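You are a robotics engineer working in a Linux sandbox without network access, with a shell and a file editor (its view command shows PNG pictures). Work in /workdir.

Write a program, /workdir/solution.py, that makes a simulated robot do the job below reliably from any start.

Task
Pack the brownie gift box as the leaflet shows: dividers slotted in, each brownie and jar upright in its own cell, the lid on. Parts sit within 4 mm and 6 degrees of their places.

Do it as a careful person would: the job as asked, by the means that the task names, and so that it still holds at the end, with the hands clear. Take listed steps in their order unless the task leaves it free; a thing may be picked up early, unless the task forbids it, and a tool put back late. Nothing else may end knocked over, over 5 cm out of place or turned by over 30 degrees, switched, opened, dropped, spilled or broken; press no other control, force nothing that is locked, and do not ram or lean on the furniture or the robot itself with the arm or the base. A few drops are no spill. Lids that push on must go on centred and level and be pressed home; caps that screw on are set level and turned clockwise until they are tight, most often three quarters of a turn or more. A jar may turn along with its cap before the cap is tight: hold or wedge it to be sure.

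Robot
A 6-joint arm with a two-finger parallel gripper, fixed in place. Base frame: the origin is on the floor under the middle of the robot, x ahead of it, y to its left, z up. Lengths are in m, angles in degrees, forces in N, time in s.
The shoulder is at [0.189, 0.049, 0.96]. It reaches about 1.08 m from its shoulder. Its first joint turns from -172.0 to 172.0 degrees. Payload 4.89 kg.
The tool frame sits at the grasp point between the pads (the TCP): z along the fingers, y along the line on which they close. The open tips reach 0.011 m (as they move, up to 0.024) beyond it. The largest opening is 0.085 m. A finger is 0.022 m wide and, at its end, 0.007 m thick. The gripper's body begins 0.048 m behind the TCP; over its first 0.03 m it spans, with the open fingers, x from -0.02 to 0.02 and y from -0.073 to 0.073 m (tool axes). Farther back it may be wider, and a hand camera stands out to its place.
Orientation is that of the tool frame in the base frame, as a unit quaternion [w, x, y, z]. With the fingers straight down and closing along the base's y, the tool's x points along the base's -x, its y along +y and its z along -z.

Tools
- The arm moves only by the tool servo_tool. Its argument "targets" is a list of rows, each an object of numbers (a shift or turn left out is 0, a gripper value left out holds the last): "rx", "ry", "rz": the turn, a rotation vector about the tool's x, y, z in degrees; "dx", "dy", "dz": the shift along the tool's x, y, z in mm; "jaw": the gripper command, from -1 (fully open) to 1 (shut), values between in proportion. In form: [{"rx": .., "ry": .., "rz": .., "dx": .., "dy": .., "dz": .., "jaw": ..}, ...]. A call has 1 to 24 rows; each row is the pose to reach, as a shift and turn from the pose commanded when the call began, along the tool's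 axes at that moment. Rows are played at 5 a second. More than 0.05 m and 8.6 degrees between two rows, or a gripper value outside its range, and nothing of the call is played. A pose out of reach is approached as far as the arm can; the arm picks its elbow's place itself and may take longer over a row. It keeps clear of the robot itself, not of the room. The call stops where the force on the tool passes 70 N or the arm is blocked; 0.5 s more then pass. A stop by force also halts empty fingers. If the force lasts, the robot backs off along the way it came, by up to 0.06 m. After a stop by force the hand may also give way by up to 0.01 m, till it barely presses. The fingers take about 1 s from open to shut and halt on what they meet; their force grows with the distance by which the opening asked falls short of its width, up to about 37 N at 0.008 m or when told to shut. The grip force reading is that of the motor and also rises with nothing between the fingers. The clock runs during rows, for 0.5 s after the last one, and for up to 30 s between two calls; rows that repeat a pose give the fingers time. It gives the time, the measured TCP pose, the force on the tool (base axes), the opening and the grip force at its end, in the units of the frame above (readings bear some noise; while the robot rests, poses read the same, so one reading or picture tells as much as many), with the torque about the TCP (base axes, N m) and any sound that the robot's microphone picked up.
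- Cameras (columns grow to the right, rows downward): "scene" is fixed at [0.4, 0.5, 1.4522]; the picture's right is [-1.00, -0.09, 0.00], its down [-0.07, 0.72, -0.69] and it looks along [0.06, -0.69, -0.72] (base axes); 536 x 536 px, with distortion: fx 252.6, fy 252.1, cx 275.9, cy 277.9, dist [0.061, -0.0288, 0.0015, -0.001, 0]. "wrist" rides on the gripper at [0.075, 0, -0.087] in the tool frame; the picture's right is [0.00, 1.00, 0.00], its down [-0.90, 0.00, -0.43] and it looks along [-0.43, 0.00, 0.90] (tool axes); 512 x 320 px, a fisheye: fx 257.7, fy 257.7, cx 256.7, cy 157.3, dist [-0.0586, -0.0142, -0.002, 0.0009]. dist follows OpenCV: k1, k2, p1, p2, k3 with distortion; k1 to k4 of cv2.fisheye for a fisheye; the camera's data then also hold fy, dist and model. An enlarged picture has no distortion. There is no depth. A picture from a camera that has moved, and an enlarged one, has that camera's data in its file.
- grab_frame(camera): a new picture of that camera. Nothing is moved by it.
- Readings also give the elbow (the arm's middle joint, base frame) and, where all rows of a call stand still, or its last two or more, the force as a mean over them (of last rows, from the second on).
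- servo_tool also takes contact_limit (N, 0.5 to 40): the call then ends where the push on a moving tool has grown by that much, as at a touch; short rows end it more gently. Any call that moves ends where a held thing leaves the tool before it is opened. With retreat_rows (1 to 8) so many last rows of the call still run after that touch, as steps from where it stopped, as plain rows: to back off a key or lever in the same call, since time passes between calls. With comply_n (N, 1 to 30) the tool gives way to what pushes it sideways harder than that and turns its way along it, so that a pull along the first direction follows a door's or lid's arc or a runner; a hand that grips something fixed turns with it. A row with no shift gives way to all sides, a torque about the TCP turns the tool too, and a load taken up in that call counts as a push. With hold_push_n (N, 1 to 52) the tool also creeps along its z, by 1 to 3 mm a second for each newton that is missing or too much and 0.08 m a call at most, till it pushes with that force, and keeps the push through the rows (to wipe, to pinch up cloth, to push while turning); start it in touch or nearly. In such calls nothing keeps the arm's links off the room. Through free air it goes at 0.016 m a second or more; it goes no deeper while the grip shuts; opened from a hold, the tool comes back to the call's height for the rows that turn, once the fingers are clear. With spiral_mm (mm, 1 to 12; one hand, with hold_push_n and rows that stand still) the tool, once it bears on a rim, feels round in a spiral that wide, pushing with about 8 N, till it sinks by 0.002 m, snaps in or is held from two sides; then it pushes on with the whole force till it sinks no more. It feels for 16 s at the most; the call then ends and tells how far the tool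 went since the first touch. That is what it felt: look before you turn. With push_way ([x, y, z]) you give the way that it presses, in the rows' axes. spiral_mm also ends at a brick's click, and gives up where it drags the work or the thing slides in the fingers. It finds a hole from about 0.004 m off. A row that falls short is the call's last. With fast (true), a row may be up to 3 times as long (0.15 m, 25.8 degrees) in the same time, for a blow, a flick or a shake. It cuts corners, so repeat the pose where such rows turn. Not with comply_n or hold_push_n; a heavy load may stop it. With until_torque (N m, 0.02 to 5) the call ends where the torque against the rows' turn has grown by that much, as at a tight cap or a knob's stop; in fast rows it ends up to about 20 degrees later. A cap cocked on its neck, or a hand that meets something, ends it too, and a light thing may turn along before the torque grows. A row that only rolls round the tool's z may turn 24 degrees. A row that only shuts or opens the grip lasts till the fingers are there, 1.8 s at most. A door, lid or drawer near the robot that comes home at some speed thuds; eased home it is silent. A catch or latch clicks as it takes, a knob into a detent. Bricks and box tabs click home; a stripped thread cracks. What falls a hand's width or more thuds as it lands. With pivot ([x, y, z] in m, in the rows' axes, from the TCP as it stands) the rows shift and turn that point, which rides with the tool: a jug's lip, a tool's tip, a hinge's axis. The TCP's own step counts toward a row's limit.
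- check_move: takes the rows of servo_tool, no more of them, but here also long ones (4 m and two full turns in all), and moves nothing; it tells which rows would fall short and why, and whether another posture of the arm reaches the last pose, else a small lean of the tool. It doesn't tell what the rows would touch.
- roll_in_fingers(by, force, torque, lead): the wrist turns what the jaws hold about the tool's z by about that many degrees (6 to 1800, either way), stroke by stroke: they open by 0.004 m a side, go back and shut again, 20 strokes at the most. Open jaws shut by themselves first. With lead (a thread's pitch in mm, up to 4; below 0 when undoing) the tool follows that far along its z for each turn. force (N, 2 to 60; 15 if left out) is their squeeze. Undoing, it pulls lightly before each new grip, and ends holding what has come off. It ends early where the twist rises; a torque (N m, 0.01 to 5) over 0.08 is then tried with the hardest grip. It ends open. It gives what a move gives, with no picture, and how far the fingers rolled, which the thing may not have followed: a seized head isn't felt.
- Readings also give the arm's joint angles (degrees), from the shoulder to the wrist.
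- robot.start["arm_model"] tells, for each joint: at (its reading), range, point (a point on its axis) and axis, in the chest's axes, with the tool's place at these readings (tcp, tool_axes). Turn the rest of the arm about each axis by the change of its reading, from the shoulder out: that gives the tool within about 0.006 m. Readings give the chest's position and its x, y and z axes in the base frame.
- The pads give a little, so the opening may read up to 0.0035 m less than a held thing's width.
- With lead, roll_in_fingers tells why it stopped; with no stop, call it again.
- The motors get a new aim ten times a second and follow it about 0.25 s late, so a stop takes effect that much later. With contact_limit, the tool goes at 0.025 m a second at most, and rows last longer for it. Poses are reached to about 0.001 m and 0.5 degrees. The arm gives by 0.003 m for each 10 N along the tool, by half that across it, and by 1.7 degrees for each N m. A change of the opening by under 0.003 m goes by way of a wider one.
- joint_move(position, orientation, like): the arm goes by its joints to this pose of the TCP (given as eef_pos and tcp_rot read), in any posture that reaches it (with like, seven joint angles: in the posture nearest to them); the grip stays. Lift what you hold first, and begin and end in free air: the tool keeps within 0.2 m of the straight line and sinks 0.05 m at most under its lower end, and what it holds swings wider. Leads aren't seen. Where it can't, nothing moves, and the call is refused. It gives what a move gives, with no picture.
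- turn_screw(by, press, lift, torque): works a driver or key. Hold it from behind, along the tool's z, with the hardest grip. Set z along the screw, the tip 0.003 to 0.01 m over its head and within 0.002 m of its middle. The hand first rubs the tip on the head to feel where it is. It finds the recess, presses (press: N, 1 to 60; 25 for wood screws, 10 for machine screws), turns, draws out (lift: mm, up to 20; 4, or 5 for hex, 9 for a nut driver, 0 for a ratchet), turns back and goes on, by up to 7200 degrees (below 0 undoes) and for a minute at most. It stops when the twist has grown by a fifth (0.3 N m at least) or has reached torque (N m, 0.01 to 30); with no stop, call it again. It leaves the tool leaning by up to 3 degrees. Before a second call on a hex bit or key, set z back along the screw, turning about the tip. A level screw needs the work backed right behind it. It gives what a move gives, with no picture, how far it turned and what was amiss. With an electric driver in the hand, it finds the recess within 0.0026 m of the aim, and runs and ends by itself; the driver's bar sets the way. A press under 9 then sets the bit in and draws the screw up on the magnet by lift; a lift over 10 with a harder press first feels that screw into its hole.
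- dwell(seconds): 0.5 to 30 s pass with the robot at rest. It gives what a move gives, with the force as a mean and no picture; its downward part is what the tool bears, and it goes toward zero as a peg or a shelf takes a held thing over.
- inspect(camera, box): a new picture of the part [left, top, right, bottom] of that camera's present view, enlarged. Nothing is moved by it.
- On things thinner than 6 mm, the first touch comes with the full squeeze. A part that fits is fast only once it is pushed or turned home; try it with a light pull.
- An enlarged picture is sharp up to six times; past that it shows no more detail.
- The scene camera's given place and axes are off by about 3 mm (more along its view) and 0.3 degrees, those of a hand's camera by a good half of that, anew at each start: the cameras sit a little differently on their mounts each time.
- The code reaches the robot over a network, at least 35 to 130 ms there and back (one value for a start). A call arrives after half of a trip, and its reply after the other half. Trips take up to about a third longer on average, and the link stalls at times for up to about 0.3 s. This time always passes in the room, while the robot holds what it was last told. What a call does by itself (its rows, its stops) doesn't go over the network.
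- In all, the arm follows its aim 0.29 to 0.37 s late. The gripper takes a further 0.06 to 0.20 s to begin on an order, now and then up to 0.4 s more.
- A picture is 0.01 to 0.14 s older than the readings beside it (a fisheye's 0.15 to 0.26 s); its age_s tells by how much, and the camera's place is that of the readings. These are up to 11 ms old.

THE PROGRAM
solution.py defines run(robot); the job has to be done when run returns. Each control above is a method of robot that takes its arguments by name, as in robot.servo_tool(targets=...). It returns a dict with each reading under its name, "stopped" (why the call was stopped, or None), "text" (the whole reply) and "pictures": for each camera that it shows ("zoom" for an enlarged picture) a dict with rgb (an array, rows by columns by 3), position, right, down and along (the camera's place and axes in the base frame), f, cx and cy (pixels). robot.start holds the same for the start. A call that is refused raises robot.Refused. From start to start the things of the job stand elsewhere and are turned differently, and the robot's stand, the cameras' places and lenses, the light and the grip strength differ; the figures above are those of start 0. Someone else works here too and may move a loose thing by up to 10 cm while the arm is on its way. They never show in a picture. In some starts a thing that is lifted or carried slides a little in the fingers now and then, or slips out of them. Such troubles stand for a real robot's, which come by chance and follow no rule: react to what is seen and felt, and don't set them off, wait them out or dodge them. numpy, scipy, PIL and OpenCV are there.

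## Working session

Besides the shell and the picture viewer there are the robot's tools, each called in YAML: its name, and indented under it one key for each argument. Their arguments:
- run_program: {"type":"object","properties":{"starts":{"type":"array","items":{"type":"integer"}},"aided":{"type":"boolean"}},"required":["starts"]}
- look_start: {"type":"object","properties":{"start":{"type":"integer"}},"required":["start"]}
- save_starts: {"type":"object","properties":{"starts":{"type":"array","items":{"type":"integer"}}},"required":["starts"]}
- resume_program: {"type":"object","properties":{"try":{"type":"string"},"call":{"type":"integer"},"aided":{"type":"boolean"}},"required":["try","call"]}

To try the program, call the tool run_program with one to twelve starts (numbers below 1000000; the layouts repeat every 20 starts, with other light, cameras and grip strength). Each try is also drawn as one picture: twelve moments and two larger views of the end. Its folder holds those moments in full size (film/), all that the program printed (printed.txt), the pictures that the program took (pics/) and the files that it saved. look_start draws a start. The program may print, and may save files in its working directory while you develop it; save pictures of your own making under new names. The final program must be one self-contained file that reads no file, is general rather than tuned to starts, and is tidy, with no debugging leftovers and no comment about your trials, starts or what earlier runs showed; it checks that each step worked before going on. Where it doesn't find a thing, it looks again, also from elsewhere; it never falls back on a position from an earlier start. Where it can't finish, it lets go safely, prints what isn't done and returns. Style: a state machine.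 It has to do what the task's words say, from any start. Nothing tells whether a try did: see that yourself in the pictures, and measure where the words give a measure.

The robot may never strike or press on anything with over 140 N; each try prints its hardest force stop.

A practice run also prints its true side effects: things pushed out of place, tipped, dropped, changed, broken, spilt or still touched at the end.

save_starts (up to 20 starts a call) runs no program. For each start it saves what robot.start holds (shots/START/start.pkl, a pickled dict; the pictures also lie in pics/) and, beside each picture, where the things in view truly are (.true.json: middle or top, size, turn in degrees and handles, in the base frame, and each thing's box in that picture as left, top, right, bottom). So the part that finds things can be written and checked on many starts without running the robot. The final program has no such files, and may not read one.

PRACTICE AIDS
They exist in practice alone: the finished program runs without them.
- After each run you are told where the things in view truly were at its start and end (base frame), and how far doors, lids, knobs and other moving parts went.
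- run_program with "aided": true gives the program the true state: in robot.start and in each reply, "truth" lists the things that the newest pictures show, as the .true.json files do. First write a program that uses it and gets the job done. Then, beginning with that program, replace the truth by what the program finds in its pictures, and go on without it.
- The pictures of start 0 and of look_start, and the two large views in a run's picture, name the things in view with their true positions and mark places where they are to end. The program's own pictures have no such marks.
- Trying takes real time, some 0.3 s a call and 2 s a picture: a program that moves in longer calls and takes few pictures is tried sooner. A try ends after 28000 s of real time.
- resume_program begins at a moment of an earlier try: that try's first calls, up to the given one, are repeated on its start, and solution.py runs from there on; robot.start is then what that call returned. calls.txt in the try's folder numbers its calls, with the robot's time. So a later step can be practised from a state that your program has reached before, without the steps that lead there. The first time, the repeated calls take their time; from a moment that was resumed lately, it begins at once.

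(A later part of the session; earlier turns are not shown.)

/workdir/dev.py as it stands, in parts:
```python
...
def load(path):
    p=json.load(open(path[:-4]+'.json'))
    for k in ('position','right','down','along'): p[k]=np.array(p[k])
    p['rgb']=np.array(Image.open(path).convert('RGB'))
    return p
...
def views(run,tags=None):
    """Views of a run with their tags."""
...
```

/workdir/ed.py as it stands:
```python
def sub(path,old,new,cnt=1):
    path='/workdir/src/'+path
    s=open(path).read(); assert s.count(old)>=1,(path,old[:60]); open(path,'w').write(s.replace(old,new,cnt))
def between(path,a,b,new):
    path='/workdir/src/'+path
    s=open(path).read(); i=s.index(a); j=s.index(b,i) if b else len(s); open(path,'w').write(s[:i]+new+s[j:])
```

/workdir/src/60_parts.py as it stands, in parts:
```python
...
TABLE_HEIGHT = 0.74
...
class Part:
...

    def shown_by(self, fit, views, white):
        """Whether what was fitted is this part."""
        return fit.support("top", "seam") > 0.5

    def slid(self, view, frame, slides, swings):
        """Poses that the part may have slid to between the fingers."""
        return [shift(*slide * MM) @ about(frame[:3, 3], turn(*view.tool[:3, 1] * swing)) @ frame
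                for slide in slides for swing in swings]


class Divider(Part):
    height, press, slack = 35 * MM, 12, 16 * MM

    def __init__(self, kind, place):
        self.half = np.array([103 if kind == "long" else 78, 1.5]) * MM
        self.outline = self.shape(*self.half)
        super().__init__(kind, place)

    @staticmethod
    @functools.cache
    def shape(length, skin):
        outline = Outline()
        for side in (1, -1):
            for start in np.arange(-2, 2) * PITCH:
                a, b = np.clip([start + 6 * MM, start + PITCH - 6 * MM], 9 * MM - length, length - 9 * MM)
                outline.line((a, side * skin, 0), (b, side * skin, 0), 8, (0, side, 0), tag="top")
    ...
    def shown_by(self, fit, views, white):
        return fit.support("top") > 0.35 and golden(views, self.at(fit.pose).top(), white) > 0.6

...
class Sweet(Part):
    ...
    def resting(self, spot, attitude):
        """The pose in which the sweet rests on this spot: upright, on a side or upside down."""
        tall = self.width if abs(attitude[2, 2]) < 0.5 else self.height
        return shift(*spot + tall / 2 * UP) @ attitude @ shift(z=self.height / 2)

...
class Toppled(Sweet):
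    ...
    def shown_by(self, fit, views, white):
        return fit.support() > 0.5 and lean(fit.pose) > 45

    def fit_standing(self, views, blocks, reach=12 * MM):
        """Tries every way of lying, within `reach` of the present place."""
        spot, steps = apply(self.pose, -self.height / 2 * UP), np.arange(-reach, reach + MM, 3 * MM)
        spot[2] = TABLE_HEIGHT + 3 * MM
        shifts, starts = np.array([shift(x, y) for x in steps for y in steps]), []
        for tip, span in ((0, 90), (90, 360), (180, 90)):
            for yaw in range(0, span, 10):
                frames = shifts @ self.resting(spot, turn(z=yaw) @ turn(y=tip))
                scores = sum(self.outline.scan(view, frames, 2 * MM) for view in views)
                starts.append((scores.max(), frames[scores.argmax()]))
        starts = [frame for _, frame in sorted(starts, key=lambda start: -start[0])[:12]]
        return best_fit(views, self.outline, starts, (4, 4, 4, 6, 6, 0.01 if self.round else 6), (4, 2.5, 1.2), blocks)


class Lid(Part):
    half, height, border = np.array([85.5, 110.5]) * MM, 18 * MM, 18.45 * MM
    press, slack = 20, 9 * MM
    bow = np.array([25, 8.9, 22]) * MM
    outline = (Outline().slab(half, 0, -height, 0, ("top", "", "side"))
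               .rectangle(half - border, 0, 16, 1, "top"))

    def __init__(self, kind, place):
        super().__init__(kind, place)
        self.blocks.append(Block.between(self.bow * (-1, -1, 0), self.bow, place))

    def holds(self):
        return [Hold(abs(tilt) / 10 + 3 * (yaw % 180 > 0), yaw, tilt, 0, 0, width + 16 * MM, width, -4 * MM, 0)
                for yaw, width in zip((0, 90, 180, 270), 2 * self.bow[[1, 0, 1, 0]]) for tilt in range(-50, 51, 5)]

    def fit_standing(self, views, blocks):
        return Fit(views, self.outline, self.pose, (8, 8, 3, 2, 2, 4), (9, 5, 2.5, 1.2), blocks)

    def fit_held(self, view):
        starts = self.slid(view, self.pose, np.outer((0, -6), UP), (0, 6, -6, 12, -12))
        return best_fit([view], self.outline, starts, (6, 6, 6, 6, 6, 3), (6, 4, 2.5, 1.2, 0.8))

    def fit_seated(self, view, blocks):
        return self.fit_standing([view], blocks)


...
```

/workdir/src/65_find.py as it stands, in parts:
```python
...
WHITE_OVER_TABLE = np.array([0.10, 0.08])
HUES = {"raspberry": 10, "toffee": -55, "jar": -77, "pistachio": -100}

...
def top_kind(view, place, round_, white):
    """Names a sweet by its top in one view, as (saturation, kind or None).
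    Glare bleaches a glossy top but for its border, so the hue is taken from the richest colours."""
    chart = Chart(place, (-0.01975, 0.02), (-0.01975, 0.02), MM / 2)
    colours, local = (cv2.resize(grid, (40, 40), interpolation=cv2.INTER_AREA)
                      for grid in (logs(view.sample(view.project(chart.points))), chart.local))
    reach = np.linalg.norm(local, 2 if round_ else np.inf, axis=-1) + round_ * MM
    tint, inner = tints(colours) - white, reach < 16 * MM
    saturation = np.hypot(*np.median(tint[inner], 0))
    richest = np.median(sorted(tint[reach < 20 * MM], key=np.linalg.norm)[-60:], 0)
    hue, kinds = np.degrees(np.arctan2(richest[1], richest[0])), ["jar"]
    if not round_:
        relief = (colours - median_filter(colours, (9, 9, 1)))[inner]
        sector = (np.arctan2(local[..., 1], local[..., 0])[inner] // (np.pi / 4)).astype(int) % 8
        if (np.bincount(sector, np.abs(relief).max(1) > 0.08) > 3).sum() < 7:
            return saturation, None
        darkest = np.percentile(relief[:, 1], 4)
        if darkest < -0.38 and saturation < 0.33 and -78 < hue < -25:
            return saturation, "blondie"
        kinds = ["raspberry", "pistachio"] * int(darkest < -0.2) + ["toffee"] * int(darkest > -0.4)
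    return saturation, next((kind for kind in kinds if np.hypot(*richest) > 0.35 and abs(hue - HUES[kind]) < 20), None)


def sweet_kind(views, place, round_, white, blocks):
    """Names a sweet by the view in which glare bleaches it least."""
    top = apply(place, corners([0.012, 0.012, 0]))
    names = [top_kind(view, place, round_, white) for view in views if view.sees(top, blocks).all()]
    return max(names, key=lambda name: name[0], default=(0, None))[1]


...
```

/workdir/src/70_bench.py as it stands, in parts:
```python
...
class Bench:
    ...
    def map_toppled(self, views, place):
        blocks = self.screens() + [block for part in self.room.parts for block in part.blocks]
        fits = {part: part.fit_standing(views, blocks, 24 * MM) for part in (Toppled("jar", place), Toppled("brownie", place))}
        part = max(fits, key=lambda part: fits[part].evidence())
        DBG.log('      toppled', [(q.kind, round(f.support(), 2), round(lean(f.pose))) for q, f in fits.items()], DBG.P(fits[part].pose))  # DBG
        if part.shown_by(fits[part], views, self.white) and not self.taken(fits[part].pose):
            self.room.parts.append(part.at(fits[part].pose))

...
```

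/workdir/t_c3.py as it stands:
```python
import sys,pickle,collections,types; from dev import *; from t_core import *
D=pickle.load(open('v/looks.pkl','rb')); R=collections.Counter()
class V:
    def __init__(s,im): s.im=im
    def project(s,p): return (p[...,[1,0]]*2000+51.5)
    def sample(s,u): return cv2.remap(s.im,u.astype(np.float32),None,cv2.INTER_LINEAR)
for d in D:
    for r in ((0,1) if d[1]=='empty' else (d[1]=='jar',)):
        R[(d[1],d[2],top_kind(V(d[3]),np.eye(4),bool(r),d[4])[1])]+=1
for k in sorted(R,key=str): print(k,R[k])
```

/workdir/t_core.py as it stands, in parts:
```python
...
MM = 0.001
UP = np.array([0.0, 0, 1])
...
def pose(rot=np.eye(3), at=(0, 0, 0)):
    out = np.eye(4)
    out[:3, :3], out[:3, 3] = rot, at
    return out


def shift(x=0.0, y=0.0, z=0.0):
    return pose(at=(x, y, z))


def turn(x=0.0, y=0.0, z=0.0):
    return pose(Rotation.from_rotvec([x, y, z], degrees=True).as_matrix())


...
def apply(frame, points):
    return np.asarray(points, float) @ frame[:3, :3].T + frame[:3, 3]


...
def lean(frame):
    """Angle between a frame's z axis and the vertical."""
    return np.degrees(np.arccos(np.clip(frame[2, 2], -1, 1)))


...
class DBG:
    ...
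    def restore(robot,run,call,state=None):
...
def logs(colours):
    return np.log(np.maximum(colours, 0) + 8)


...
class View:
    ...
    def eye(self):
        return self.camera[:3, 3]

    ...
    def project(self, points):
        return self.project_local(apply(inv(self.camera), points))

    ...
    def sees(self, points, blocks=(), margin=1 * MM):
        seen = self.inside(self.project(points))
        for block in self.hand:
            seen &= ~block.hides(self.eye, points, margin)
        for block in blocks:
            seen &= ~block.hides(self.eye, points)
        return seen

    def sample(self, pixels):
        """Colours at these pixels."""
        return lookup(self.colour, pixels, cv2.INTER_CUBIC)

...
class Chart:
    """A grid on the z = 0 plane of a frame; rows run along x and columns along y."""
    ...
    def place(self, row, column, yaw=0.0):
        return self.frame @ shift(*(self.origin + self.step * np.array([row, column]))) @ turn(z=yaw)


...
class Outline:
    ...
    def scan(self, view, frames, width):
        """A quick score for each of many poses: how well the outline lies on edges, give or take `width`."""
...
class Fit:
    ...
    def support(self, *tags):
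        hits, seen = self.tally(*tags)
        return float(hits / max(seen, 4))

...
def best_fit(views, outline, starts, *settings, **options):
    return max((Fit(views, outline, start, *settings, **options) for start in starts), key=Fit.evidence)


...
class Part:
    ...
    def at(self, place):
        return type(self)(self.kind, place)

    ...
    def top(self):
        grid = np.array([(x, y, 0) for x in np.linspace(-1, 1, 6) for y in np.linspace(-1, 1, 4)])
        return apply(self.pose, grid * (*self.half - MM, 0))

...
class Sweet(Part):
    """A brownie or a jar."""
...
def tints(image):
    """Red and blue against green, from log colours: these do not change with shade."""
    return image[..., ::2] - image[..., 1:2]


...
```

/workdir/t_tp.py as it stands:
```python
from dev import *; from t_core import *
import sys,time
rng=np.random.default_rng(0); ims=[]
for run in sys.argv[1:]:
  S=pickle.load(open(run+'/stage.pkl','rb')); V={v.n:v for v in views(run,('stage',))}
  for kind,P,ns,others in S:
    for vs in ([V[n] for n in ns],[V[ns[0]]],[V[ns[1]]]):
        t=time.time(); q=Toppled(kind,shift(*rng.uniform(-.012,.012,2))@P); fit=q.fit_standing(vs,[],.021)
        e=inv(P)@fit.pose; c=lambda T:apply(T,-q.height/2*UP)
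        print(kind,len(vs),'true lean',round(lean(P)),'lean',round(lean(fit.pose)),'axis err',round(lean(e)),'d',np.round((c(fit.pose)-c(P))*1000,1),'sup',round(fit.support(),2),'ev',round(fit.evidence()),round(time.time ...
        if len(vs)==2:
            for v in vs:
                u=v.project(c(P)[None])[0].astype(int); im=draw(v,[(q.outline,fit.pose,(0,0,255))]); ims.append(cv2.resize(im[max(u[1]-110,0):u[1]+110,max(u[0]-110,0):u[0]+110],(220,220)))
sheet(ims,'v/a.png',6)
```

```bash
cd /workdir && grep -vE "^    t|route|view|shape|remeasure [a-z]* 0\.[6-9]" runs/025_start105/log.txt | cut -c1-200 | head -50; python3 t_tp.py runs/025_start105 | cut -c1-100
```

```text
      NOREACH [386.9  -6.4 907.1] [ 66.  161.4  -3.5] would fall short: row 7, 8, 9, 10, 11, 12, 13, 14, 15, 16, 17, 18, 19 (row 7: the arm would meet the robot's body; short
      NOREACH [386.9  -6.4 907.1] [ 66.  161.4  -3.5] would fall short: row 8, 9, 10, 11, 12, 13, 14, 15, 16, 17, 18, 19, 20 (row 8: the arm would meet the robot's body; shor
      NOREACH [386.9  -6.4 907.1] [ 66.  161.4  -3.5] would fall short: row 8, 9, 10, 11, 12, 13, 14, 15, 16, 17, 18, 19, 20 (row 8: the arm would meet the robot's body; shor
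      NOREACH [386.9  -6.4 907.1] [ 66.  161.4  -3.5] would fall short: row 7, 8, 9, 10, 11, 12, 13, 14, 15, 16, 17, 18, 19, 20 (row 7: the arm would meet the robot's body; s
      NOREACH [386.9  -6.4 907.1] [ 66.  161.4  -3.5] would fall short: row 7, 8, 9, 10, 11, 12, 13, 14, 15, 16, 17, 18, 19, 20 (row 7: the arm would meet the robot's body; s
      NOREACH [386.9  -6.4 907.1] [ 66.  161.4  -3.5] would fall short: row 7, 8, 9, 10, 11, 12, 13, 14, 15, 16, 17, 18, 19, 20 (row 7: the arm would meet the robot's body; s
      NOREACH [386.9  -6.4 907.1] [ 66.  161.4  -3.5] would fall short: row 7, 8, 9, 10, 11, 12, 13, 14, 15, 16, 17, 18, 19, 20 (row 7: the arm would meet the robot's body; s
      NOREACH [386.9  -6.4 907.1] [ 66.  161.4  -3.5] would fall short: row 10, 11, 12, 13, 14, 15, 16, 17 (row 10: the arm would meet the robot's body; short by 0.002 m and 
      NOREACH [386.9  -6.4 907.1] [ 66.  161.4  -3.5] would fall short: row 10, 11, 12, 13, 14, 15, 16, 17 (row 10: the arm would meet the robot's body; short by 0.002 m and 
      NOREACH [386.9  -6.4 907.1] [ 66.  161.4  -3.5] would fall short: row 8, 9, 10, 11, 12, 13, 14, 15, 16, 17, 18, 19, 20, 21 (row 8: the arm would meet the robot's body; 
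      NOREACH [386.9  -6.4 907.1] [ 66.  161.4  -3.5] would fall short: row 8, 9, 10, 11, 12, 13, 14, 15, 16, 17, 18, 19, 20, 21 (row 8: the arm would meet the robot's body; 
      NOREACH [386.9  -6.4 907.1] [ 66.  161.4  -3.5] would fall short: row 8, 9, 10, 11, 12, 13, 14, 15, 16, 17, 18, 19, 20, 21 (row 8: the arm would meet the robot's body; 
      NOREACH [386.9  -6.4 907.1] [ 66.  161.4  -3.5] would fall short: row 8, 9, 10, 11, 12, 13, 14, 15, 16, 17, 18, 19, 20, 21 (row 8: the arm would meet the robot's body; 
      NOREACH [386.9  -6.4 907.1] [ 66.  161.4  -3.5] would fall short: row 8, 9, 10, 11, 12, 13, 14, 15, 16, 17, 18, 19, 20, 21 (row 8: the arm would meet the robot's body; 
      NOREACH [386.9  -6.4 907.1] [ 66.  161.4  -3.5] would fall short: row 8, 9, 10, 11, 12, 13, 14, 15, 16, 17, 18, 19, 20, 21 (row 8: the arm would meet the robot's body; 
      NOREACH [386.9  -6.4 907.1] [ 66.  161.4  -3.5] would fall short: row 8, 9, 10, 11, 12, 13, 14, 15, 16, 17, 18, 19, 20, 21 (row 8: the arm would meet the robot's body; 
      NOREACH [386.9  -6.4 907.1] [ 66.  161.4  -3.5] would fall short: row 8, 9, 10, 11, 12, 13, 14, 15, 16, 17, 18, 19, 20, 21 (row 8: the arm would meet the robot's body; 
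      NOREACH [386.9  -6.4 907.1] [ 66.  161.4  -3.5] would fall short: row 7, 8, 9, 10, 11, 12, 13, 14, 15, 16, 17, 18, 19, 20, 21 (row 7: the arm would meet the robot's bod
      NOREACH [386.9  -6.4 907.1] [ 66.  161.4  -3.5] would fall short: row 11, 12, 13, 14, 15, 16, 17, 18 (row 11: the arm would meet the robot's body; short by 0.002 m and 
      NOREACH [386.9  -6.4 907.1] [ 66.  161.4  -3.5] would fall short: row 10, 11, 12, 13, 14, 15, 16, 17 (row 10: the arm would meet the robot's body; short by 0.002 m and 
      NOREACH [386.9  -6.4 907.1] [ 66.  161.4  -3.5] would fall short: row 10, 11, 12, 13, 14, 15, 16, 17 (row 10: the arm would meet the robot's body; short by 0.002 m and 
      NOREACH [386.9  -6.4 907.1] [ 66.  161.4  -3.5] would fall short: row 10, 11, 12, 13, 14, 15, 16, 17 (row 10: the arm would meet the robot's body; short by 0.002 m and 
      NOREACH [386.9  -6.4 907.1] [ 66.  161.4  -3.5] would fall short: row 10, 11, 12, 13, 14, 15, 16, 17 (row 10: the arm would meet the robot's body; short by 0.002 m and 
      NOREACH [386.9  -6.4 907.1] [ 66.  161.4  -3.5] would fall short: row 10, 11, 12, 13, 14, 15, 16, 17 (row 10: the arm would meet the robot's body; short by 0.002 m and 
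      NOREACH [386.9  -6.4 907.1] [ 66.  161.4  -3.5] would fall short: row 10, 11, 12, 13, 14, 15, 16, 17 (row 10: the arm would meet the robot's body; short by 0.002 m and 
      NOREACH [386.9  -6.4 907.1] [ 66.  161.4  -3.5] would fall short: row 10, 11, 12, 13, 14, 15, 16, 17 (row 10: the arm would meet the robot's body; short by 0.002 m and 
      NOREACH [386.9  -6.4 907.1] [ 66.  161.4  -3.5] would fall short: row 10, 11, 12, 13, 14, 15, 16, 17 (row 10: the arm would meet the robot's body; short by 0.002 m and 
      NOREACH [386.9  -6.4 907.1] [ 66.  161.4  -3.5] would fall short: row 8, 9, 10, 11, 12, 13, 14, 15, 16, 17, 18, 19, 20, 21, 22 (row 8: the arm would meet the robot's bo
      NOREACH [386.9  -6.4 907.1] [ 66.  161.4  -3.5] would fall short: row 8, 9, 10, 11, 12, 13, 14, 15, 16, 17, 18, 19, 20, 21, 22 (row 8: the arm would meet the robot's bo
      NOREACH [386.9  -6.4 907.1] [ 66.  161.4  -3.5] would fall short: row 11, 12, 13, 14, 15, 16, 17, 18 (row 11: the arm would meet the robot's body; short by 0.002 m and 
      NOREACH [386.9  -6.4 907.1] [ 66.  161.4  -3.5] would fall short: row 11, 12, 13, 14, 15, 16, 17, 18 (row 11: the arm would meet the robot's body; short by 0.002 m and 
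      NOREACH [386.9  -6.4 907.1] [ 66.  161.4  -3.5] would fall short: row 11, 12, 13, 14, 15, 16, 17, 18 (row 11: the arm would meet the robot's body; short by 0.002 m and 
      NOREACH [386.9  -6.4 907.1] [ 66.  161.4  -3.5] would fall short: row 11, 12, 13, 14, 15, 16, 17, 18 (row 11: the arm would meet the robot's body; short by 0.002 m and 
      NOREACH [386.9  -6.4 907.1] [ 66.  161.4  -3.5] would fall short: row 10, 11, 12, 13, 14, 15, 16, 17 (row 10: the arm would meet the robot's body; short by 0.002 m and 
      NOREACH [386.9  -6.4 907.1] [ 66.  161.4  -3.5] would fall short: row 10, 11, 12, 13, 14, 15, 16, 17 (row 10: the arm would meet the robot's body; short by 0.002 m and 
      NOREACH [386.9  -6.4 907.1] [ 66.  161.4  -3.5] would fall short: row 11, 12, 13, 14, 15, 16, 17, 18 (row 11: the arm would meet the robot's body; short by 0.002 m and 
locate jar #397
search jar #397
      strays [(1.0, array([ 0.383, -0.094])), (0.99, array([ 0.737, -0.169])), (0.75, array([0.663, 0.088])), (0.73, array([ 0.724, -0.067]))]
      toppled [('jar', 0.3, 83), ('brownie', 0.7, 2)] [387.2 -94.5 769.1] [ 0.4  2.4 70.1]
      toppled [('jar', 0.28, 92), ('brownie', 0.76, 1)] [ 731.2 -168.4  770.9] [-0.3  1.4 69.6]
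      toppled [('jar', 0.66, 92), ('brownie', 0.25, 88)] [661.5 100.9 758.9] [-54.5  79.4  52.9]
      toppled [('jar', 0.21, 174), ('brownie', 0.75, 91)] [718.7 -54.3 760.7] [-54.8  78.3  54.1]
locate jar #453
      plan jar 21.3 (0.0, 315.0, 0.0, 0.0, 0.0, 0.053, 0.039, 0.012, 0.0)
grasp jar #457
      plan jar 17.9 (0.0, 315.0, 0.0, 0.0, 0.0, 0.053, 0.039, 0.012, 0.0)
carry jar #463
align jar #466
      held 0.63 0.0 [-3.3  3.1  2.2] [-1.8 -0.2  0.1]
jar 2 true lean 90 lean 91 axis err 2 d [-0.4  0.1 -0.1] sup 0.71 ev 50 3.1
jar 1 true lean 90 lean 91 axis err 1 d [-0.7  0.4 -0. ] sup 0.82 ev 33 1.6
jar 1 true lean 90 lean 92 axis err 2 d [-0.6 -0.2  0.5] sup 0.73 ev 27 1.6
jar 2 true lean 90 lean 91 axis err 3 d [-0.8 -0.2  0.4] sup 0.69 ev 47 3.1
jar 1 true lean 90 lean 91 axis err 3 d [-0.8 -0.4 -0.4] sup 0.66 ev 22 1.6
jar 1 true lean 90 lean 91 axis err 3 d [-0.5  0.  -0.5] sup 0.69 ev 23 1.5
jar 2 true lean 180 lean 179 axis err 1 d [ 0.9 -0.3 -1.6] sup 0.57 ev 27 3.0
jar 1 true lean 180 lean 179 axis err 1 d [ 1.  -0.2 -1.2] sup 0.57 ev 14 1.4
jar 1 true lean 180 lean 179 axis err 1 d [ 1.2 -0.4 -2.2] sup 0.56 ev 13 1.8
toffee 2 true lean 90 lean 91 axis err 1 d [1.  1.2 0.2] sup 0.75 ev 49 4.0
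toffee 1 true lean 90 lean 94 axis err 176 d [0.6 8.6 6.7] sup 0.6 ev 16 2.2
toffee 1 true lean 90 lean 91 axis err 1 d [0.6 0.8 1.5] sup 0.88 ev 29 2.2
toffee 2 true lean 180 lean 1 axis err 179 d [0.1 0.2 1.8] sup 0.65 ev 35 3.5
toffee 1 true lean 180 lean 174 axis err 6 d [-0.8  1.2  4. ] sup 0.71 ev 23 1.8
toffee 1 true lean 180 lean 2 axis err 178 d [ 0.5  0.9 -1.4] sup 0.75 ev 28 1.7
blondie 2 true lean 90 lean 91 axis err 1 d [ 0.1 -0.4  0.5] sup 0.8 ev 58 3.3
blondie 1 true lean 90 lean 91 axis err 1 d [-0.7  0.2  2.5] sup 0.91 ev 31 1.8
blondie 1 true lean 90 lean 91 axis err 1 d [ 0.  -0.5  0.8] sup 0.71 ev 25 1.7
blondie 2 true lean 180 lean 179 axis err 1 d [-0.3  0.8  0.8] sup 0.62 ev 34 3.4
blondie 1 true lean 180 lean 3 axis err 177 d [-0.8  1.7  6.1] sup 0.76 ev 21 1.9
blondie 1 true lean 180 lean 176 axis err 4 d [-1.3  0.2  3.2] sup 0.71 ev 23 2.1
pistachio 2 true lean 90 lean 90 axis err 1 d [-2.  -3.5 -0.3] sup 0.74 ev 52 4.4
pistachio 1 true lean 90 lean 90 axis err 0 d [-2.2 -3.3  0.1] sup 0.97 ev 45 2.2
pistachio 1 true lean 90 lean 175 axis err 87 d [-1.6  0.1 -4. ] sup 0.63 ev 18 2.2
```

```bash
cd /workdir && grep -n -B8 -m1 NOREACH runs/025_start105/log.txt | cut -c1-330; grep -c NOREACH runs/025_start105/log.txt; awk '/^locate jar #397/{f=1} f' runs/025_start105/log.txt | grep -vE "^    t|route|view|NOREACH|shape 0.[5-7]|remeasure [a-z]* 0\.[6-9]" | cut -c1-170 | head -70
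```

```text
65-    t327.1 n5 [ 399.1 -285.2  848.6] err[-1.4 -0.1 -1.2] F[0.2, 0.3, -1.1] T[0.01, 0.01, 0.0] w41.4 g17.7    
66-    t328.5 n3 [ 400.7 -285.5  855.2] err[ 0.2 -0.4 -0.5] F[0.09, -0.07, -0.71] T[-0.02, 0.01, -0.01] w41.4 g17.2    
67-      route 20 1
68-    t334.0 n24 [380.3 -58.4 839.9] err[ 0.3 -0.3 -0.5] F[0.2, -0.3, -0.1] T[-0.03, 0.03, -0.02] w41.4 g16.9    
69-    t335.9 n6 [378.5 -28.1 838.1] err[ 1.1  0.4 -0.3] F[-0.07, 0.26, -0.27] T[-0.02, 0.01, 0.02] w41.4 g17.3    
70-    t339.9 n19 [377.8 -28.3 769.3] err[0.4 0.2 3.9] F[-0.6, -0.3, 0.2] T[-0.01, -0.02, -0.03] w41.4 g17.4 {'contact_limit': 3}  stopped in row 17: the force on the tool changed by as much as was asked; the commanded pose now lies on the row's line, as far along as the tool got {'stopped in row 17': "the force on the tool chan
71-    t341.6 n3 [377.8 -28.3 769.3] err[0. 0. 0.] F[-0.06, -0.23, 0.03] T[0.03, 0.01, -0.01] w55.1 g0.0    
72-    t344.0 n9 [377.5 -28.3 856.1] err[-0.3  0.   0.4] F[-0.21, 0.25, 0.19] T[0.0, -0.03, 0.0] w55.1 g0.1    
73:      NOREACH [386.9  -6.4 907.1] [ 66.  161.4  -3.5] would fall short: row 7, 8, 9, 10, 11, 12, 13, 14, 15, 16, 17, 18, 19 (row 7: the arm would meet the robot's body; short
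36
locate jar #397
search jar #397
      shape 1.0 None [ 0.386 -0.096  0.775] 0.74 1.0
      shape 0.94 toffee [ 0.397 -0.381  0.762] 1.0 0.9
      shape 1.02 jar [ 0.745 -0.277  0.773] 0.78 0.37
      shape 0.94 None [ 0.731 -0.169  0.77 ] 0.9 0.94
      shape 0.82 None [ 0.711 -0.078  0.777] 0.57 0.56
      strays [(1.0, array([ 0.383, -0.094])), (0.99, array([ 0.737, -0.169])), (0.75, array([0.663, 0.088])), (0.73, array([ 0.724, -0.067]))]
      shape 1.0 None [ 0.383 -0.096  0.778] 0.93 0.67
      shape 1.01 None [ 0.386 -0.095  0.77 ] 0.78 0.59
      shape 1.0 None [ 0.386 -0.095  0.771] 0.78 0.64
      toppled [('jar', 0.3, 83), ('brownie', 0.7, 2)] [387.2 -94.5 769.1] [ 0.4  2.4 70.1]
      shape 0.95 None [ 0.731 -0.168  0.771] 0.83 0.76
      shape 0.97 None [ 0.731 -0.169  0.771] 0.87 0.76
      shape 0.95 None [ 0.731 -0.169  0.771] 0.87 0.76
      toppled [('jar', 0.28, 92), ('brownie', 0.76, 1)] [ 731.2 -168.4  770.9] [-0.3  1.4 69.6]
      shape 0.8 toffee [0.653 0.091 0.778] 0.26 0.23
      toppled [('jar', 0.66, 92), ('brownie', 0.25, 88)] [661.5 100.9 758.9] [-54.5  79.4  52.9]
      shape 0.99 None [ 0.713 -0.068  0.768] 0.64 0.48
      shape 0.99 None [ 0.712 -0.072  0.77 ] 0.32 0.3
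      toppled [('jar', 0.21, 174), ('brownie', 0.75, 91)] [718.7 -54.3 760.7] [-54.8  78.3  54.1]
locate jar #453
      plan jar 21.3 (0.0, 315.0, 0.0, 0.0, 0.0, 0.053, 0.039, 0.012, 0.0)
grasp jar #457
      plan jar 17.9 (0.0, 315.0, 0.0, 0.0, 0.0, 0.053, 0.039, 0.012, 0.0)
carry jar #463
align jar #466
      held 0.63 0.0 [-3.3  3.1  2.2] [-1.8 -0.2  0.1]
SETBACK 608.5 align jar the part is not seen in the fingers None [  0.  24. 116.]
recover jar #467
lift_out jar #467
carry jar #468
align jar #470
      held 0.65 0.0 [-5.3  5.6  4.5] [-5.8 -1.8 -0.1]
SETBACK 611.6 align jar the part is not seen in the fingers None [ -1.  25. 116.]
recover jar #471
set_aside jar #471
put_back jar #472
locate jar #478
      plan jar 24.4 (0.0, 315.0, 0.0, 0.0, 0.0, 0.053, 0.039, 0.012, 0.0)
locate jar #482
      plan jar 9.6 (0.0, 315.0, 0.0, 0.0, 0.0, 0.053, 0.039, 0.012, 0.0)
grasp jar #486
      plan jar 11.1 (0.0, 315.0, 0.0, 0.0, 0.0, 0.053, 0.039, 0.012, 0.0)
carry jar #492
align jar #495
      held 0.61 0.0 [ 1.1 -1.8  6.3] [ 7.2  3.5 -0. ]
SETBACK 640.9 align jar the part is not seen in the fingers None [  2.  26. 117.]
recover jar #496
lift_out jar #496
carry jar #497
align jar #499
      held 0.63 0.0 [ 1.1 -2.2  6.4] [ 7.6  3.  -0.1]
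SETBACK 644.0 align jar the part is not seen in the fingers None [  1.  26. 117.]
recover jar #500
set_aside jar #500
put_back jar #501
locate jar #507
      plan jar 24.4 (0.0, 315.0, 0.0, 0.0, 0.0, 0.053, 0.039, 0.012, 0.0)
locate jar #511
      plan jar 9.8 (0.0, 315.0, 0.0, 0.0, 0.0, 0.053, 0.039, 0.012, 0.0)
grasp jar #515
      plan jar 10.4 (0.0, 315.0, 0.0, 0.0, 0.0, 0.053, 0.039, 0.012, 0.0)
carry jar #521
align jar #524
      held 0.69 0.0 [ 0.6 -0.   5.5] [-3.1 -1.3 -0.2]
SETBACK 671.1 align jar the part is not seen in the fingers None [ -0.  26. 115.]
recover jar #525
put_back jar #525
locate jar #532
```

```bash
cd /workdir && cat > t_c7.py <<'E'
import sys,pickle,collections; from dev import *; from t_core import *
D=pickle.load(open('v/looks.pkl','rb'))
def feats(sample,place,white,round_):
    chart = Chart(place, (-0.01975, 0.02), (-0.01975, 0.02), MM / 2)
    colours, local = (cv2.resize(grid, (40, 40), interpolation=cv2.INTER_AREA) for grid in (logs(sample(chart.points)), chart.local))
    reach = np.linalg.norm(local, 2 if round_ else np.inf, axis=-1) + round_ * MM
    tint, inner = tints(colours) - white, reach < 16 * MM
    med=np.median(tint[inner], 0); saturation = np.hypot(*med)
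    richest = np.median(sorted(tint[reach < 20 * MM], key=np.linalg.norm)[-60:], 0)
    hue = np.degrees(np.arctan2(richest[1], richest[0]))
    relief = (colours - median_filter(colours, (9, 9, 1)))[inner]
    sector = (np.arctan2(local[..., 1], local[..., 0])[inner] // (np.pi / 4)).astype(int) % 8
    return (np.bincount(sector, np.abs(relief).max(1) > 0.08) > 3).sum(),np.percentile(relief[:, 1], 4),np.percentile(relief[:, 2], 96),saturation,np.degrees(np.arctan2(med[1],med[0])),np.hypot(*richest),hue
print('sectors darkest brightest sat medhue rich hue')
for k in ('jar','toffee'):
    F=[feats(lambda p:cv2.remap(d[3],(p[...,[1,0]]*2000+51.5).astype(np.float32),None,cv2.INTER_LINEAR),np.eye(4),d[4],k=='jar') for d in D if d[1]==k]
    print(k,len(F)); print(np.round(np.percentile(F,[0,2,50,98,100],axis=0),2))
import os; os.chdir('/tmp'); run='025_start105'
p,s=DBG.restore(None,'022_start105',156); S=pickle.load(open(f'/workdir/runs/{run}/stage.pkl','rb')); V=views(f'/workdir/runs/{run}',('stage','search'))
for kind,P,ns,_ in S:
    if lean(P)>150:
        q=Sweet(kind,P); T=P@shift(z=-q.height)@turn(x=180)
        for v in V:
            if v.n>=ns[0] and v.sees(q.at(T).top()).all(): print(kind,v.n,np.round(feats(lambda p:v.sample(v.project(p)),T,p.white,q.round),2))
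E
python3 t_c7.py
```

```text
sectors darkest brightest sat medhue rich hue
jar 128
[[   0.     -0.22    0.02    0.02 -147.74    0.38  -83.38]
 [   0.     -0.15    0.02    0.05 -115.      0.52  -81.36]
 [   2.     -0.01    0.05    0.84  -77.8     0.95  -76.78]
 [   8.     -0.      0.21    1.07   98.36    1.13  -74.54]
 [   8.     -0.      0.29    1.14  168.28    1.19  -74.48]]
toffee 264
[[  7.    -0.3    0.03   0.01 -92.1    0.23 -68.66]
 [  8.    -0.27   0.07   0.02 -61.47   0.47 -66.5 ]
 [  8.    -0.1    0.95   0.67 -50.56   0.97 -59.41]
 [  8.    -0.03   1.52   0.98  30.5    1.29 -41.64]
 [  8.    -0.03   1.63   1.03 113.94   1.37 -26.96]]
jar 5 [  0.    -0.02   0.03   0.95 -54.96   1.02 -57.2 ]
jar 6 [  0.    -0.03   0.02   0.84 -51.14   0.96 -55.97]
jar 19 [  0.    -0.01   0.02   0.95 -57.56   0.99 -58.58]
jar 20 [  0.    -0.01   0.02   0.98 -58.65   1.08 -61.02]
toffee 9 [  0.    -0.02   0.02   0.24 -42.36   0.29 -45.78]
toffee 10 [  0.    -0.02   0.02   0.23 -42.07   0.27 -44.43]
toffee 17 [  0.    -0.02   0.03   0.21 -40.78   0.26 -43.83]
toffee 23 [  0.    -0.02   0.02   0.23 -41.6    0.27 -43.92]
toffee 24 [  0.    -0.02   0.02   0.23 -41.7    0.26 -44.08]
blondie 13 [  0.    -0.06   0.05   0.65 -70.71   0.67 -71.32]
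blondie 14 [  2.    -0.06   0.05   0.64 -70.75   0.66 -71.19]
blondie 20 [  3.    -0.05   0.06   0.58 -73.13   0.64 -70.38]
blondie 25 [  1.    -0.06   0.05   0.64 -70.71   0.65 -71.04]
blondie 26 [  2.    -0.06   0.05   0.65 -70.77   0.67 -71.35]
```

```bash
cd /workdir && python3 - <<'E'
from ed import *
sub('65_find.py','HUES = {"raspberry": 10, "toffee": -55, "jar": -77, "pistachio": -100}','HUES = {"raspberry": (-10, 30), "toffee": (-75, -35), "jar": (-92, -68), "pistachio": (-120, -80)}')
sub('65_find.py','''    return saturation, next((kind for kind in kinds if np.hypot(*richest) > 0.35 and abs(hue - HUES[kind]) < 20), None)''','''    kinds = [kind for kind in kinds if HUES[kind][0] < hue < HUES[kind][1] and np.hypot(*richest) > 0.35]
    return saturation, next(iter(kinds), None)''')
sub('60_parts.py','for tip, span in ((0, 90), (90, 360), (180, 90)):','for tip, span in ((90, 360), (180, 90)):')
sub('60_parts.py','return fit.support() > 0.5 and lean(fit.pose) > 45','return fit.support() > 0.45 and sweet_kind(views, fit.pose @ turn(x=180) @ shift(z=self.height), self.round, white, ()) is None')
E
./build.sh; python3 t_c3.py | grep -E "jar|empty"; python3 t_tp.py runs/025_start105 | cut -c1-100 | grep -v " 1 true.*axis err [0-9] "
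```

```text
('empty', 'box', 'jar') 3
('empty', 'box', 'toffee') 1
('empty', 'box', None) 338
('empty', 'rack', 'jar') 6
('empty', 'rack', 'toffee') 4
('empty', 'rack', None) 588
('jar', 'box', 'jar') 51
('jar', 'sv', 'jar') 77
jar 2 true lean 90 lean 91 axis err 2 d [-0.4  0.1 -0.1] sup 0.71 ev 50 2.8
jar 2 true lean 90 lean 91 axis err 3 d [-0.8 -0.2  0.4] sup 0.69 ev 47 2.6
jar 2 true lean 180 lean 179 axis err 1 d [ 0.9 -0.3 -1.6] sup 0.57 ev 27 2.5
toffee 2 true lean 90 lean 91 axis err 1 d [1.  1.2 0.2] sup 0.75 ev 49 3.4
toffee 1 true lean 90 lean 94 axis err 176 d [0.6 8.6 6.7] sup 0.6 ev 16 1.7
toffee 2 true lean 180 lean 180 axis err 0 d [ 0.1  0.  -0.3] sup 0.63 ev 35 3.9
blondie 2 true lean 90 lean 91 axis err 1 d [ 0.1 -0.4  0.5] sup 0.8 ev 58 3.2
blondie 2 true lean 180 lean 179 axis err 1 d [-0.3  0.8  0.8] sup 0.62 ev 34 3.3
pistachio 2 true lean 90 lean 90 axis err 1 d [-2.  -3.5 -0.3] sup 0.74 ev 52 3.0
pistachio 1 true lean 90 lean 175 axis err 87 d [-1.6  0.1 -4. ] sup 0.63 ev 18 1.6
```

```bash
cd /workdir && python3 - <<'E'
from ed import *
between('60_parts.py','''    def shown_by(self, fit, views, white):
        return fit.support() > 0.45''','''class Lid(Part):''','''    def shown_by(self, fit, views, white):
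        return fit.support() > 0.45

    def fit_among(self, views, attitudes, reach, blocks):
        """The best fit in any of these attitudes, on the table within `reach` of the present place."""
        spot = np.append(apply(self.pose, -self.height / 2 * UP)[:2], TABLE_HEIGHT + 3 * MM)
        steps = np.arange(-reach, reach + MM, 3 * MM)
        shifts, starts = np.array([shift(x, y) for x in steps for y in steps]), []
        for attitude in attitudes:
            frames = shifts @ self.resting(spot, attitude)
            scores = sum(self.outline.scan(view, frames, 2 * MM) for view in views)
            starts.append((scores.max(), frames[scores.argmax()]))
        starts = [frame for _, frame in sorted(starts, key=lambda start: -start[0])[:12]]
        return best_fit(views, self.outline, starts, (4, 4, 4, 6, 6, 0.01 if self.round else 6), (4, 2.5, 1.2), blocks)

    def fit_unknown(self, views, blocks):
        attitudes = [turn(z=yaw) @ turn(y=tip) for tip, span in ((90, 360), (180, 90)) for yaw in range(0, span, 10)]
        return self.fit_among(views, attitudes, 24 * MM, blocks)

    def fit_standing(self, views, blocks):
        attitudes = [turn(z=yaw) @ pose(self.pose[:3, :3]) for yaw in (0, 8, -8, 16, -16)]
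        return self.fit_among(views, attitudes, 12 * MM, blocks)


''')
sub('70_bench.py','part.fit_standing(views, blocks, 24 * MM)','part.fit_unknown(views, blocks)')
E
sed -i 's/fit=q.fit_standing(vs,\[\],.021)/fit=q.fit_unknown(vs,[]) if len(vs)>1 else q.fit_standing(vs,[])/' t_tp.py
cat > /tmp/m.py <<'E'


def run(robot):
    p, state = DBG.restore(robot, '025_start105', 397, 'locate')
    p.run(state)
E
./build.sh /tmp/m.py; python3 t_tp.py runs/025_start105 | cut -c1-100 | grep -v "axis err [0-5] "; head -3 runs/025_start105/calls.txt; wc -l runs/025_start105/calls.txt; grep "#" runs/025_start105/log.txt | tail -1; sed -n 395,399p runs/025_start105/calls.txt
```

```text
toffee 1 true lean 180 lean 174 axis err 6 d [-0.8  1.2  4. ] sup 0.71 ev 23 0.1
1 3.6 s check_move
2 6.3 s servo_tool
3 6.3 s inspect
584 runs/025_start105/calls.txt
give_up jar #575
395 496.0 s check_move
396 499.8 s servo_tool
397 499.9 s inspect
398 499.9 s check_move
399 500.0 s check_move
```

```bash
cd /workdir && cp runs/022_start105/start.pkl runs/025_start105/ 2>/dev/null; ls runs/025_start105
```

```text
box.pkl
calls.txt
film
film.png
log.txt
pics
printed.txt
solution.py
stage.pkl
start.pkl
states.pkl
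views.pkl
```

resume_program:
  try: "025_start105"
  call: 397

```text
start 105: the program ran to its end; ended at 1762 s after 964 calls; force stops 0; side effects: none; picture: runs/026_start105/film.png
truly, at the start (base frame, m): long gold divider middle [0.491, 0.219, 0.762], turned 4.0 degrees; long gold divider middle [0.493, 0.183, 0.762], turned 4.0 degrees; short gold divider middle [0.496, 0.147, 0.762], turned 4.0 degrees; short gold divider middle [0.499, 0.111, 0.762], turned 4.0 degrees; short gold divider middle [0.502, 0.076, 0.762], turned 4.0 degrees; toffee sauce jar middle [0.534, -0.497, 0.763], turned -89.0 degrees; toffee sauce jar middle [0.517, -0.378, 0.763], turned 58.0 degrees; toffee brownie middle [0.398, -0.382, 0.755], turned -39.0 degrees; toffee brownie middle [0.401, -0.276, 0.755], turned -98.0 degrees; toffee brownie middle [0.395, -0.205, 0.755], turned -66.0 degrees; toffee brownie middle [0.592, -0.576, 0.755], turned 97.0 degrees; pistachio brownie middle [0.509, -0.569, 0.755], turned 18.0 degrees; pistachio brownie middle [0.383, -0.472, 0.755], turned -24.0 degrees; raspberry brownie middle [0.703, -0.567, 0.755], turned -156.0 degrees; raspberry brownie middle [0.638, -0.479, 0.761], turned 76.0 degrees; blondie middle [0.84, -0.483, 0.755], turned 25.0 degrees
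truly, at the end (base frame, m): long gold divider middle [0.535, -0.14, 0.765], turned 90.0 degrees; long gold divider middle [0.585, -0.139, 0.765], turned 90.0 degrees; short gold divider middle [0.56, -0.139, 0.765], turned 0.0 degrees; short gold divider middle [0.561, -0.19, 0.765], turned 0.0 degrees; short gold divider middle [0.56, -0.09, 0.765], turned 1.0 degrees; toffee sauce jar middle [0.561, -0.164, 0.765], turned -146.0 degrees; toffee sauce jar middle [0.561, -0.115, 0.765], turned -33.0 degrees; toffee brownie middle [0.511, -0.166, 0.763], turned 1.0 degrees; toffee brownie middle [0.561, -0.214, 0.763], turned -88.0 degrees; toffee brownie middle [0.61, -0.114, 0.763], turned 0.0 degrees; toffee brownie middle [0.56, -0.065, 0.763], turned 90.0 degrees; pistachio brownie middle [0.509, -0.116, 0.763], turned 92.0 degrees; pistachio brownie middle [0.611, -0.165, 0.763], turned -90.0 degrees; raspberry brownie middle [0.511, -0.214, 0.763], turned 180.0 degrees; raspberry brownie middle [0.61, -0.064, 0.763], turned 90.0 degrees; blondie middle [0.611, -0.215, 0.763], turned 0.0 degrees
Not done: blondie, lid
```

```bash
cd /workdir; grep -E "SETBACK|toppled|^set_aside|strays" runs/026_start105/log.txt | cut -c1-190; grep -n "SEAT" runs/026_start105/log.txt | tail -3
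```

```text
      strays [(1.0, array([ 0.383, -0.094])), (0.99, array([ 0.737, -0.169])), (0.75, array([0.663, 0.088])), (0.73, array([ 0.727, -0.07 ]))]
      toppled [('jar', 0.3, 83), ('brownie', 0.67, 180)] [385.9 -95.2 739.6] [-103.3  146.8    0. ]
      toppled [('jar', 0.24, 93), ('brownie', 0.66, 180)] [ 731.  -168.7  739.7] [-102.9  147.5    0.3]
      toppled [('jar', 0.66, 92), ('brownie', 0.28, 90)] [661.6 100.9 758.5] [-54.4  79.5  53. ]
      toppled [('jar', 0.26, 92), ('brownie', 0.8, 91)] [718.8 -54.2 761. ] [-55.   78.2  53.8]
set_aside jar #464
      strays [(0.77, array([ 0.756, -0.277])), (0.0, array([ 0.816, -0.282])), (0.0, array([ 0.879, -0.281])), (0.0, array([ 0.942, -0.281]))]
      toppled [('jar', 0.54, 179), ('brownie', 0.25, 90)] [ 747.2 -274.6  738.1] [ -0.  179.6   1.2]
set_aside jar #540
set_aside jar #559
SETBACK 883.4 locate toffee the part is not where it was None [-179.   32.  116.]
      strays [(0.99, array([ 0.386, -0.094])), (0.99, array([ 0.738, -0.169])), (0.08, array([ 0.792, -0.195])), (0.04, array([ 0.666, -0.496]))]
      toppled [('jar', 0.3, 82), ('brownie', 0.7, 179)] [385.6 -95.2 739.7] [-103.7  146.8    1. ]
      toppled [('jar', 0.31, 94), ('brownie', 0.66, 179)] [ 731.2 -168.8  739.8] [-102.5  147.1   -0.5]
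set_aside toffee #745
set_aside toffee #768
SETBACK 1012.5 locate toffee the part is not where it was None [171. -17. 115.]
      strays [(1.0, array([ 0.735, -0.16 ])), (0.46, array([ 0.666, -0.499])), (0.13, array([ 0.788, -0.132])), (0.06, array([ 0.609, -0.521]))]
      toppled [('jar', 0.28, 87), ('brownie', 0.67, 180)] [ 731.  -168.8  739.9] [-103.   147.4    0.1]
      toppled [('jar', 0.64, 178), ('brownie', 0.62, 89)] [ 662.1 -483.8  759.3] [ 10.8  88.8 -11.1]
set_aside toffee #841
SETBACK 1115.3 locate toffee the part is not where it was None [164. -43. 112.]
SETBACK 1129.2 locate toffee the part is not where it was None [147. 169. 116.]
      strays [(0.99, array([ 0.737, -0.169])), (0.1, array([ 0.792, -0.195])), (0.0, array([ 0.788, -0.135])), (0.0, array([ 0.848, -0.147]))]
      toppled [('jar', 0.28, 92), ('brownie', 0.64, 180)] [ 731.1 -168.7  739.7] [-102.6  147.4   -0.2]
SETBACK 1368.5 locate blondie the part is not where it was None [165. -40. 113.]
      strays [(0.99, array([ 0.737, -0.169])), (0.07, array([ 0.792, -0.195])), (0.0, array([ 0.788, -0.135])), (0.0, array([ 0.842, -0.162]))]
      toppled [('jar', 0.3, 93), ('brownie', 0.65, 180)] [ 731.1 -168.7  739.8] [-102.8  147.3   -0.2]
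SETBACK 1421.2 locate blondie the part is not where it was None [166. -42. 113.]
      strays [(1.0, array([ 0.734, -0.163])), (0.14, array([ 0.788, -0.135])), (0.05, array([ 0.696, -0.538])), (0.02, array([ 0.731, -0.103]))]
      toppled [('jar', 0.27, 86), ('brownie', 0.66, 180)] [ 731.  -168.9  739.5] [-103.   147.5    0.4]
SETBACK 1475.6 locate blondie the part is not where it was None [166. -42. 112.]
      strays [(0.99, array([ 0.737, -0.172])), (0.1, array([ 0.741, -0.232])), (0.02, array([ 0.792, -0.198])), (0.02, array([0.458, 0.222]))]
      toppled [('jar', 0.3, 94), ('brownie', 0.66, 180)] [ 730.9 -168.7  740. ] [-102.8  147.4   -0.1]
SETBACK 1531.2 locate blondie the part is not where it was None [165. -41. 113.]
      strays [(0.99, array([ 0.737, -0.169])), (0.08, array([ 0.792, -0.195])), (0.0, array([ 0.743, -0.109])), (0.0, array([ 0.851, -0.18 ]))]
      toppled [('jar', 0.28, 94), ('brownie', 0.66, 180)] [ 730.9 -168.8  739.8] [-102.9  147.5    0.3]
SETBACK 1584.2 locate blondie the part is not where it was None [165. -42. 112.]
      strays [(0.99, array([ 0.737, -0.169])), (0.07, array([ 0.792, -0.195])), (0.01, array([ 0.743, -0.109])), (0.0, array([ 0.839, -0.156]))]
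      toppled [('jar', 0.26, 94), ('brownie', 0.61, 179)] [ 731.3 -168.9  740.2] [-102.7  147.2   -1.2]
SETBACK 1636.0 locate blondie the part is not where it was None [165. -42. 113.]
      strays [(1.0, array([ 0.734, -0.163])), (0.14, array([ 0.788, -0.135])), (0.02, array([ 0.786, -0.196])), (0.02, array([ 0.728, -0.103]))]
      toppled [('jar', 0.28, 92), ('brownie', 0.66, 180)] [ 731.  -168.8  739.5] [-103.   147.4    0.1]
SETBACK 1694.8 locate blondie the part is not where it was None [164. -41. 111.]
      strays [(0.99, array([ 0.734, -0.169])), (0.11, array([ 0.738, -0.229])), (0.04, array([ 0.792, -0.189])), (0.01, array([0.458, 0.222]))]
      toppled [('jar', 0.28, 92), ('brownie', 0.68, 180)] [ 731.  -168.7  740. ] [-102.8  147.4    0. ]
SETBACK 1757.2 locate blondie the part is not where it was None [165. -42. 111.]
820:SEAT 1260 rasp 0.9 0.1 -0.5 0 
859:SEAT 1295 rasp 0.9 0.6 0.5 0 
897:SEAT 1323 blon 0.8 0.5 -0.0 0 
```

```bash
cd /workdir && grep -B7 "SETBACK" runs/026_start105/log.txt | grep -E "plan|remeasure|SETB|view" | cut -c1-150 | head -34; sed -n '/^set_aside toffee #841/,+40p' runs/026_start105/log.txt | grep -vE "route|shape" | cut -c1-130 | head -30
```

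```text
      plan brownie 12.5 (0.0, 180.0, -45.0, 0.0, 0.0, 0.055, 0.041, 0.012, -0.003)
    view 52 locate
      remeasure brownie 0.15 0.58 [ 2.8 -4.3  3.1] [ 7.3 -8.7  2.9] z -0.0285 lean 167.3
SETBACK 883.4 locate toffee the part is not where it was None [-179.   32.  116.]
      remeasure pistachio 0.9 1.0 [2.7 2.9 0.1] [ 2.2 -3.5  1. ] z 0.0007 lean 3.4
      remeasure blondie 0.84 0.58 [-0.   5.6  0.5] [-0.  -5.2 -1.4] z 0.0013 lean 3.2
      remeasure raspberry 0.78 1.0 [ 1.6  0.3 -3.4] [-2.2 -4.1 -1.1] z 0.0058 lean 4.0
SETBACK 1012.5 locate toffee the part is not where it was None [171. -17. 115.]
    view 79 locate
      remeasure brownie 0.11 0.39 [ 5.2 -0.3 -0.3] [ 0.3 -3.4 -0.3] z -0.0298 lean 176.4
      remeasure brownie 0.73 0.92 [-2.   5.8 -1.4] [-1.5  2.6 -4. ] z -0.0017 lean 3.1
SETBACK 1115.3 locate toffee the part is not where it was None [164. -43. 112.]
      plan toffee 23.7 (0.0, 270.0, 0.0, 0.0, 0.0, 0.055, 0.041, 0.012, 0.0)
    view 81 locate
      remeasure toffee 0.04 0.31 [1.4 1.6 2.1] [-3.6 -8.8  0.2] z 0.0082 lean 5.6
SETBACK 1129.2 locate toffee the part is not where it was None [147. 169. 116.]
      plan brownie 17.4 (0.0, 0.0, -135.0, 0.0, 0.0, 0.055, 0.041, 0.034, -0.003)
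    view 121 locate
      remeasure brownie 0.11 0.44 [ 5.7 -0.  -0.4] [-0.4 -1.4 -0.2] z -0.0299 lean 178.3
SETBACK 1368.5 locate blondie the part is not where it was None [165. -40. 113.]
      plan brownie 17.6 (0.0, 0.0, -135.0, 0.0, 0.0, 0.055, 0.041, 0.034, -0.003)
    view 131 locate
      remeasure brownie 0.08 0.41 [ 5.7 -0.5 -0.5] [ 0.3 -2.   0.2] z -0.0297 lean 177.7
SETBACK 1421.2 locate blondie the part is not where it was None [166. -42. 113.]
      plan brownie 17.8 (0.0, 0.0, -135.0, 0.0, 0.0, 0.055, 0.041, 0.034, -0.003)
    view 141 locate
      remeasure brownie 0.05 0.45 [ 5.3 -0.9 -1.1] [ 1.8 -2.1  0.2] z -0.0294 lean 177.2
SETBACK 1475.6 locate blondie the part is not where it was None [166. -42. 112.]
      plan brownie 17.5 (0.0, 0.0, -135.0, 0.0, 0.0, 0.055, 0.041, 0.034, -0.003)
    view 151 locate
      remeasure brownie 0.13 0.34 [ 9.9  0.6 -5.8] [-3.4 -3.  -4.6] z -0.0242 lean 175.5
SETBACK 1531.2 locate blondie the part is not where it was None [165. -41. 113.]
      plan brownie 17.7 (0.0, 0.0, -135.0, 0.0, 0.0, 0.055, 0.041, 0.034, -0.003)
    view 161 locate
set_aside toffee #841
put_back toffee #844
    t1098.5 n3 [722.3  37.9 855. ] err[-0.8  0.8 -0.7] F[-0.19, -0.09, -0.18] T[0.0, 0.01, -0.03] w41.1 g17.9    
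    t1102.7 n17 [692.8  63.7 849. ] err[0.6 0.  0. ] F[-0.14, 0.23, -0.36] T[0.0, 0.02, -0.02] w41.1 g17.6    
    t1106.6 n19 [691.9  64.  781.3] err[-0.3  0.3  5.3] F[0.4, 0.5, 1.4] T[0.05, 0.0, 0.02] w41.1 g17.8 {'contact_limit': 3}  stop
    t1108.2 n3 [691.9  64.  781.3] err[0. 0. 0.] F[0.0, 0.06, 0.14] T[0.02, 0.0, 0.02] w55.1 g0.1    
    t1110.5 n8 [693.6  65.2 856.3] err[1.7 1.2 0.6] F[0.12, -0.08, -0.06] T[-0.01, 0.0, 0.01] w55.1 g0.1    
locate toffee #850
      plan brownie 17.2 (0.0, 0.0, -135.0, 0.0, 0.0, 0.055, 0.041, 0.034, -0.003)
      plan brownie 6.4 (5.0, 0.0, 70.0, 0.0, 0.0, 0.055, 0.041, 0.012, 0.003)
    t1115.3 n20 [ 725.8 -180.4  851.4] err[-1.3 -1.1 -0.2] F[0.13, 0.24, -0.14] T[0.01, 0.06, 0.0] w55.1 g0.1    
    view 79 locate
      remeasure brownie 0.11 0.39 [ 5.2 -0.3 -0.3] [ 0.3 -3.4 -0.3] z -0.0298 lean 176.4
      remeasure brownie 0.73 0.92 [-2.   5.8 -1.4] [-1.5  2.6 -4. ] z -0.0017 lean 3.1
SETBACK 1115.3 locate toffee the part is not where it was None [164. -43. 112.]
recover toffee #855
    t1119.0 n3 [ 725.8 -180.4  851.4] err[-0.6 -0.5 -0.1] F[0.15, -0.14, 0.19] T[0.01, 0.0, 0.01] w55.1 g0.1    
    t1120.2 n3 [ 726.7 -179.7  855.6] err[ 0.3  0.2 -0.1] F[-0.08, -0.06, 0.23] T[0.01, 0.05, 0.0] w55.1 g0.2    
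search toffee #857
    t1125.0 n20 [ 716.2 -156.2  943.8] err[-0.2  0.5  0.8] F[-0.05, 0.18, -0.47] T[0.0, 0.03, 0.02] w85.2 g0.0    
    view 80 search
locate toffee #861
      plan toffee 23.7 (0.0, 270.0, 0.0, 0.0, 0.0, 0.055, 0.041, 0.012, 0.0)
    t1129.2 n9 [707.3  30.6 855.7] err[ 0.7 -0.6 -1. ] F[0.31, 0.34, -0.55] T[-0.01, 0.0, -0.02] w55.1 g0.0    
    view 81 locate
      remeasure toffee 0.04 0.31 [1.4 1.6 2.1] [-3.6 -8.8  0.2] z 0.0082 lean 5.6
SETBACK 1129.2 locate toffee the part is not where it was None [147. 169. 116.]
recover toffee #865
    t1131.1 n3 [707.3  30.5 855.8] err[ 0.3 -0.4 -0.4] F[0.15, 0.29, 0.13] T[0.0, 0.03, 0.02] w55.1 g0.0    
    t1132.3 n3 [707.3  30.6 855.8] err[ 0.3 -0.3 -0.4] F[-0.05, 0.02, 0.1] T[0.01, 0.01, -0.01] w55.1 g0.0    
```

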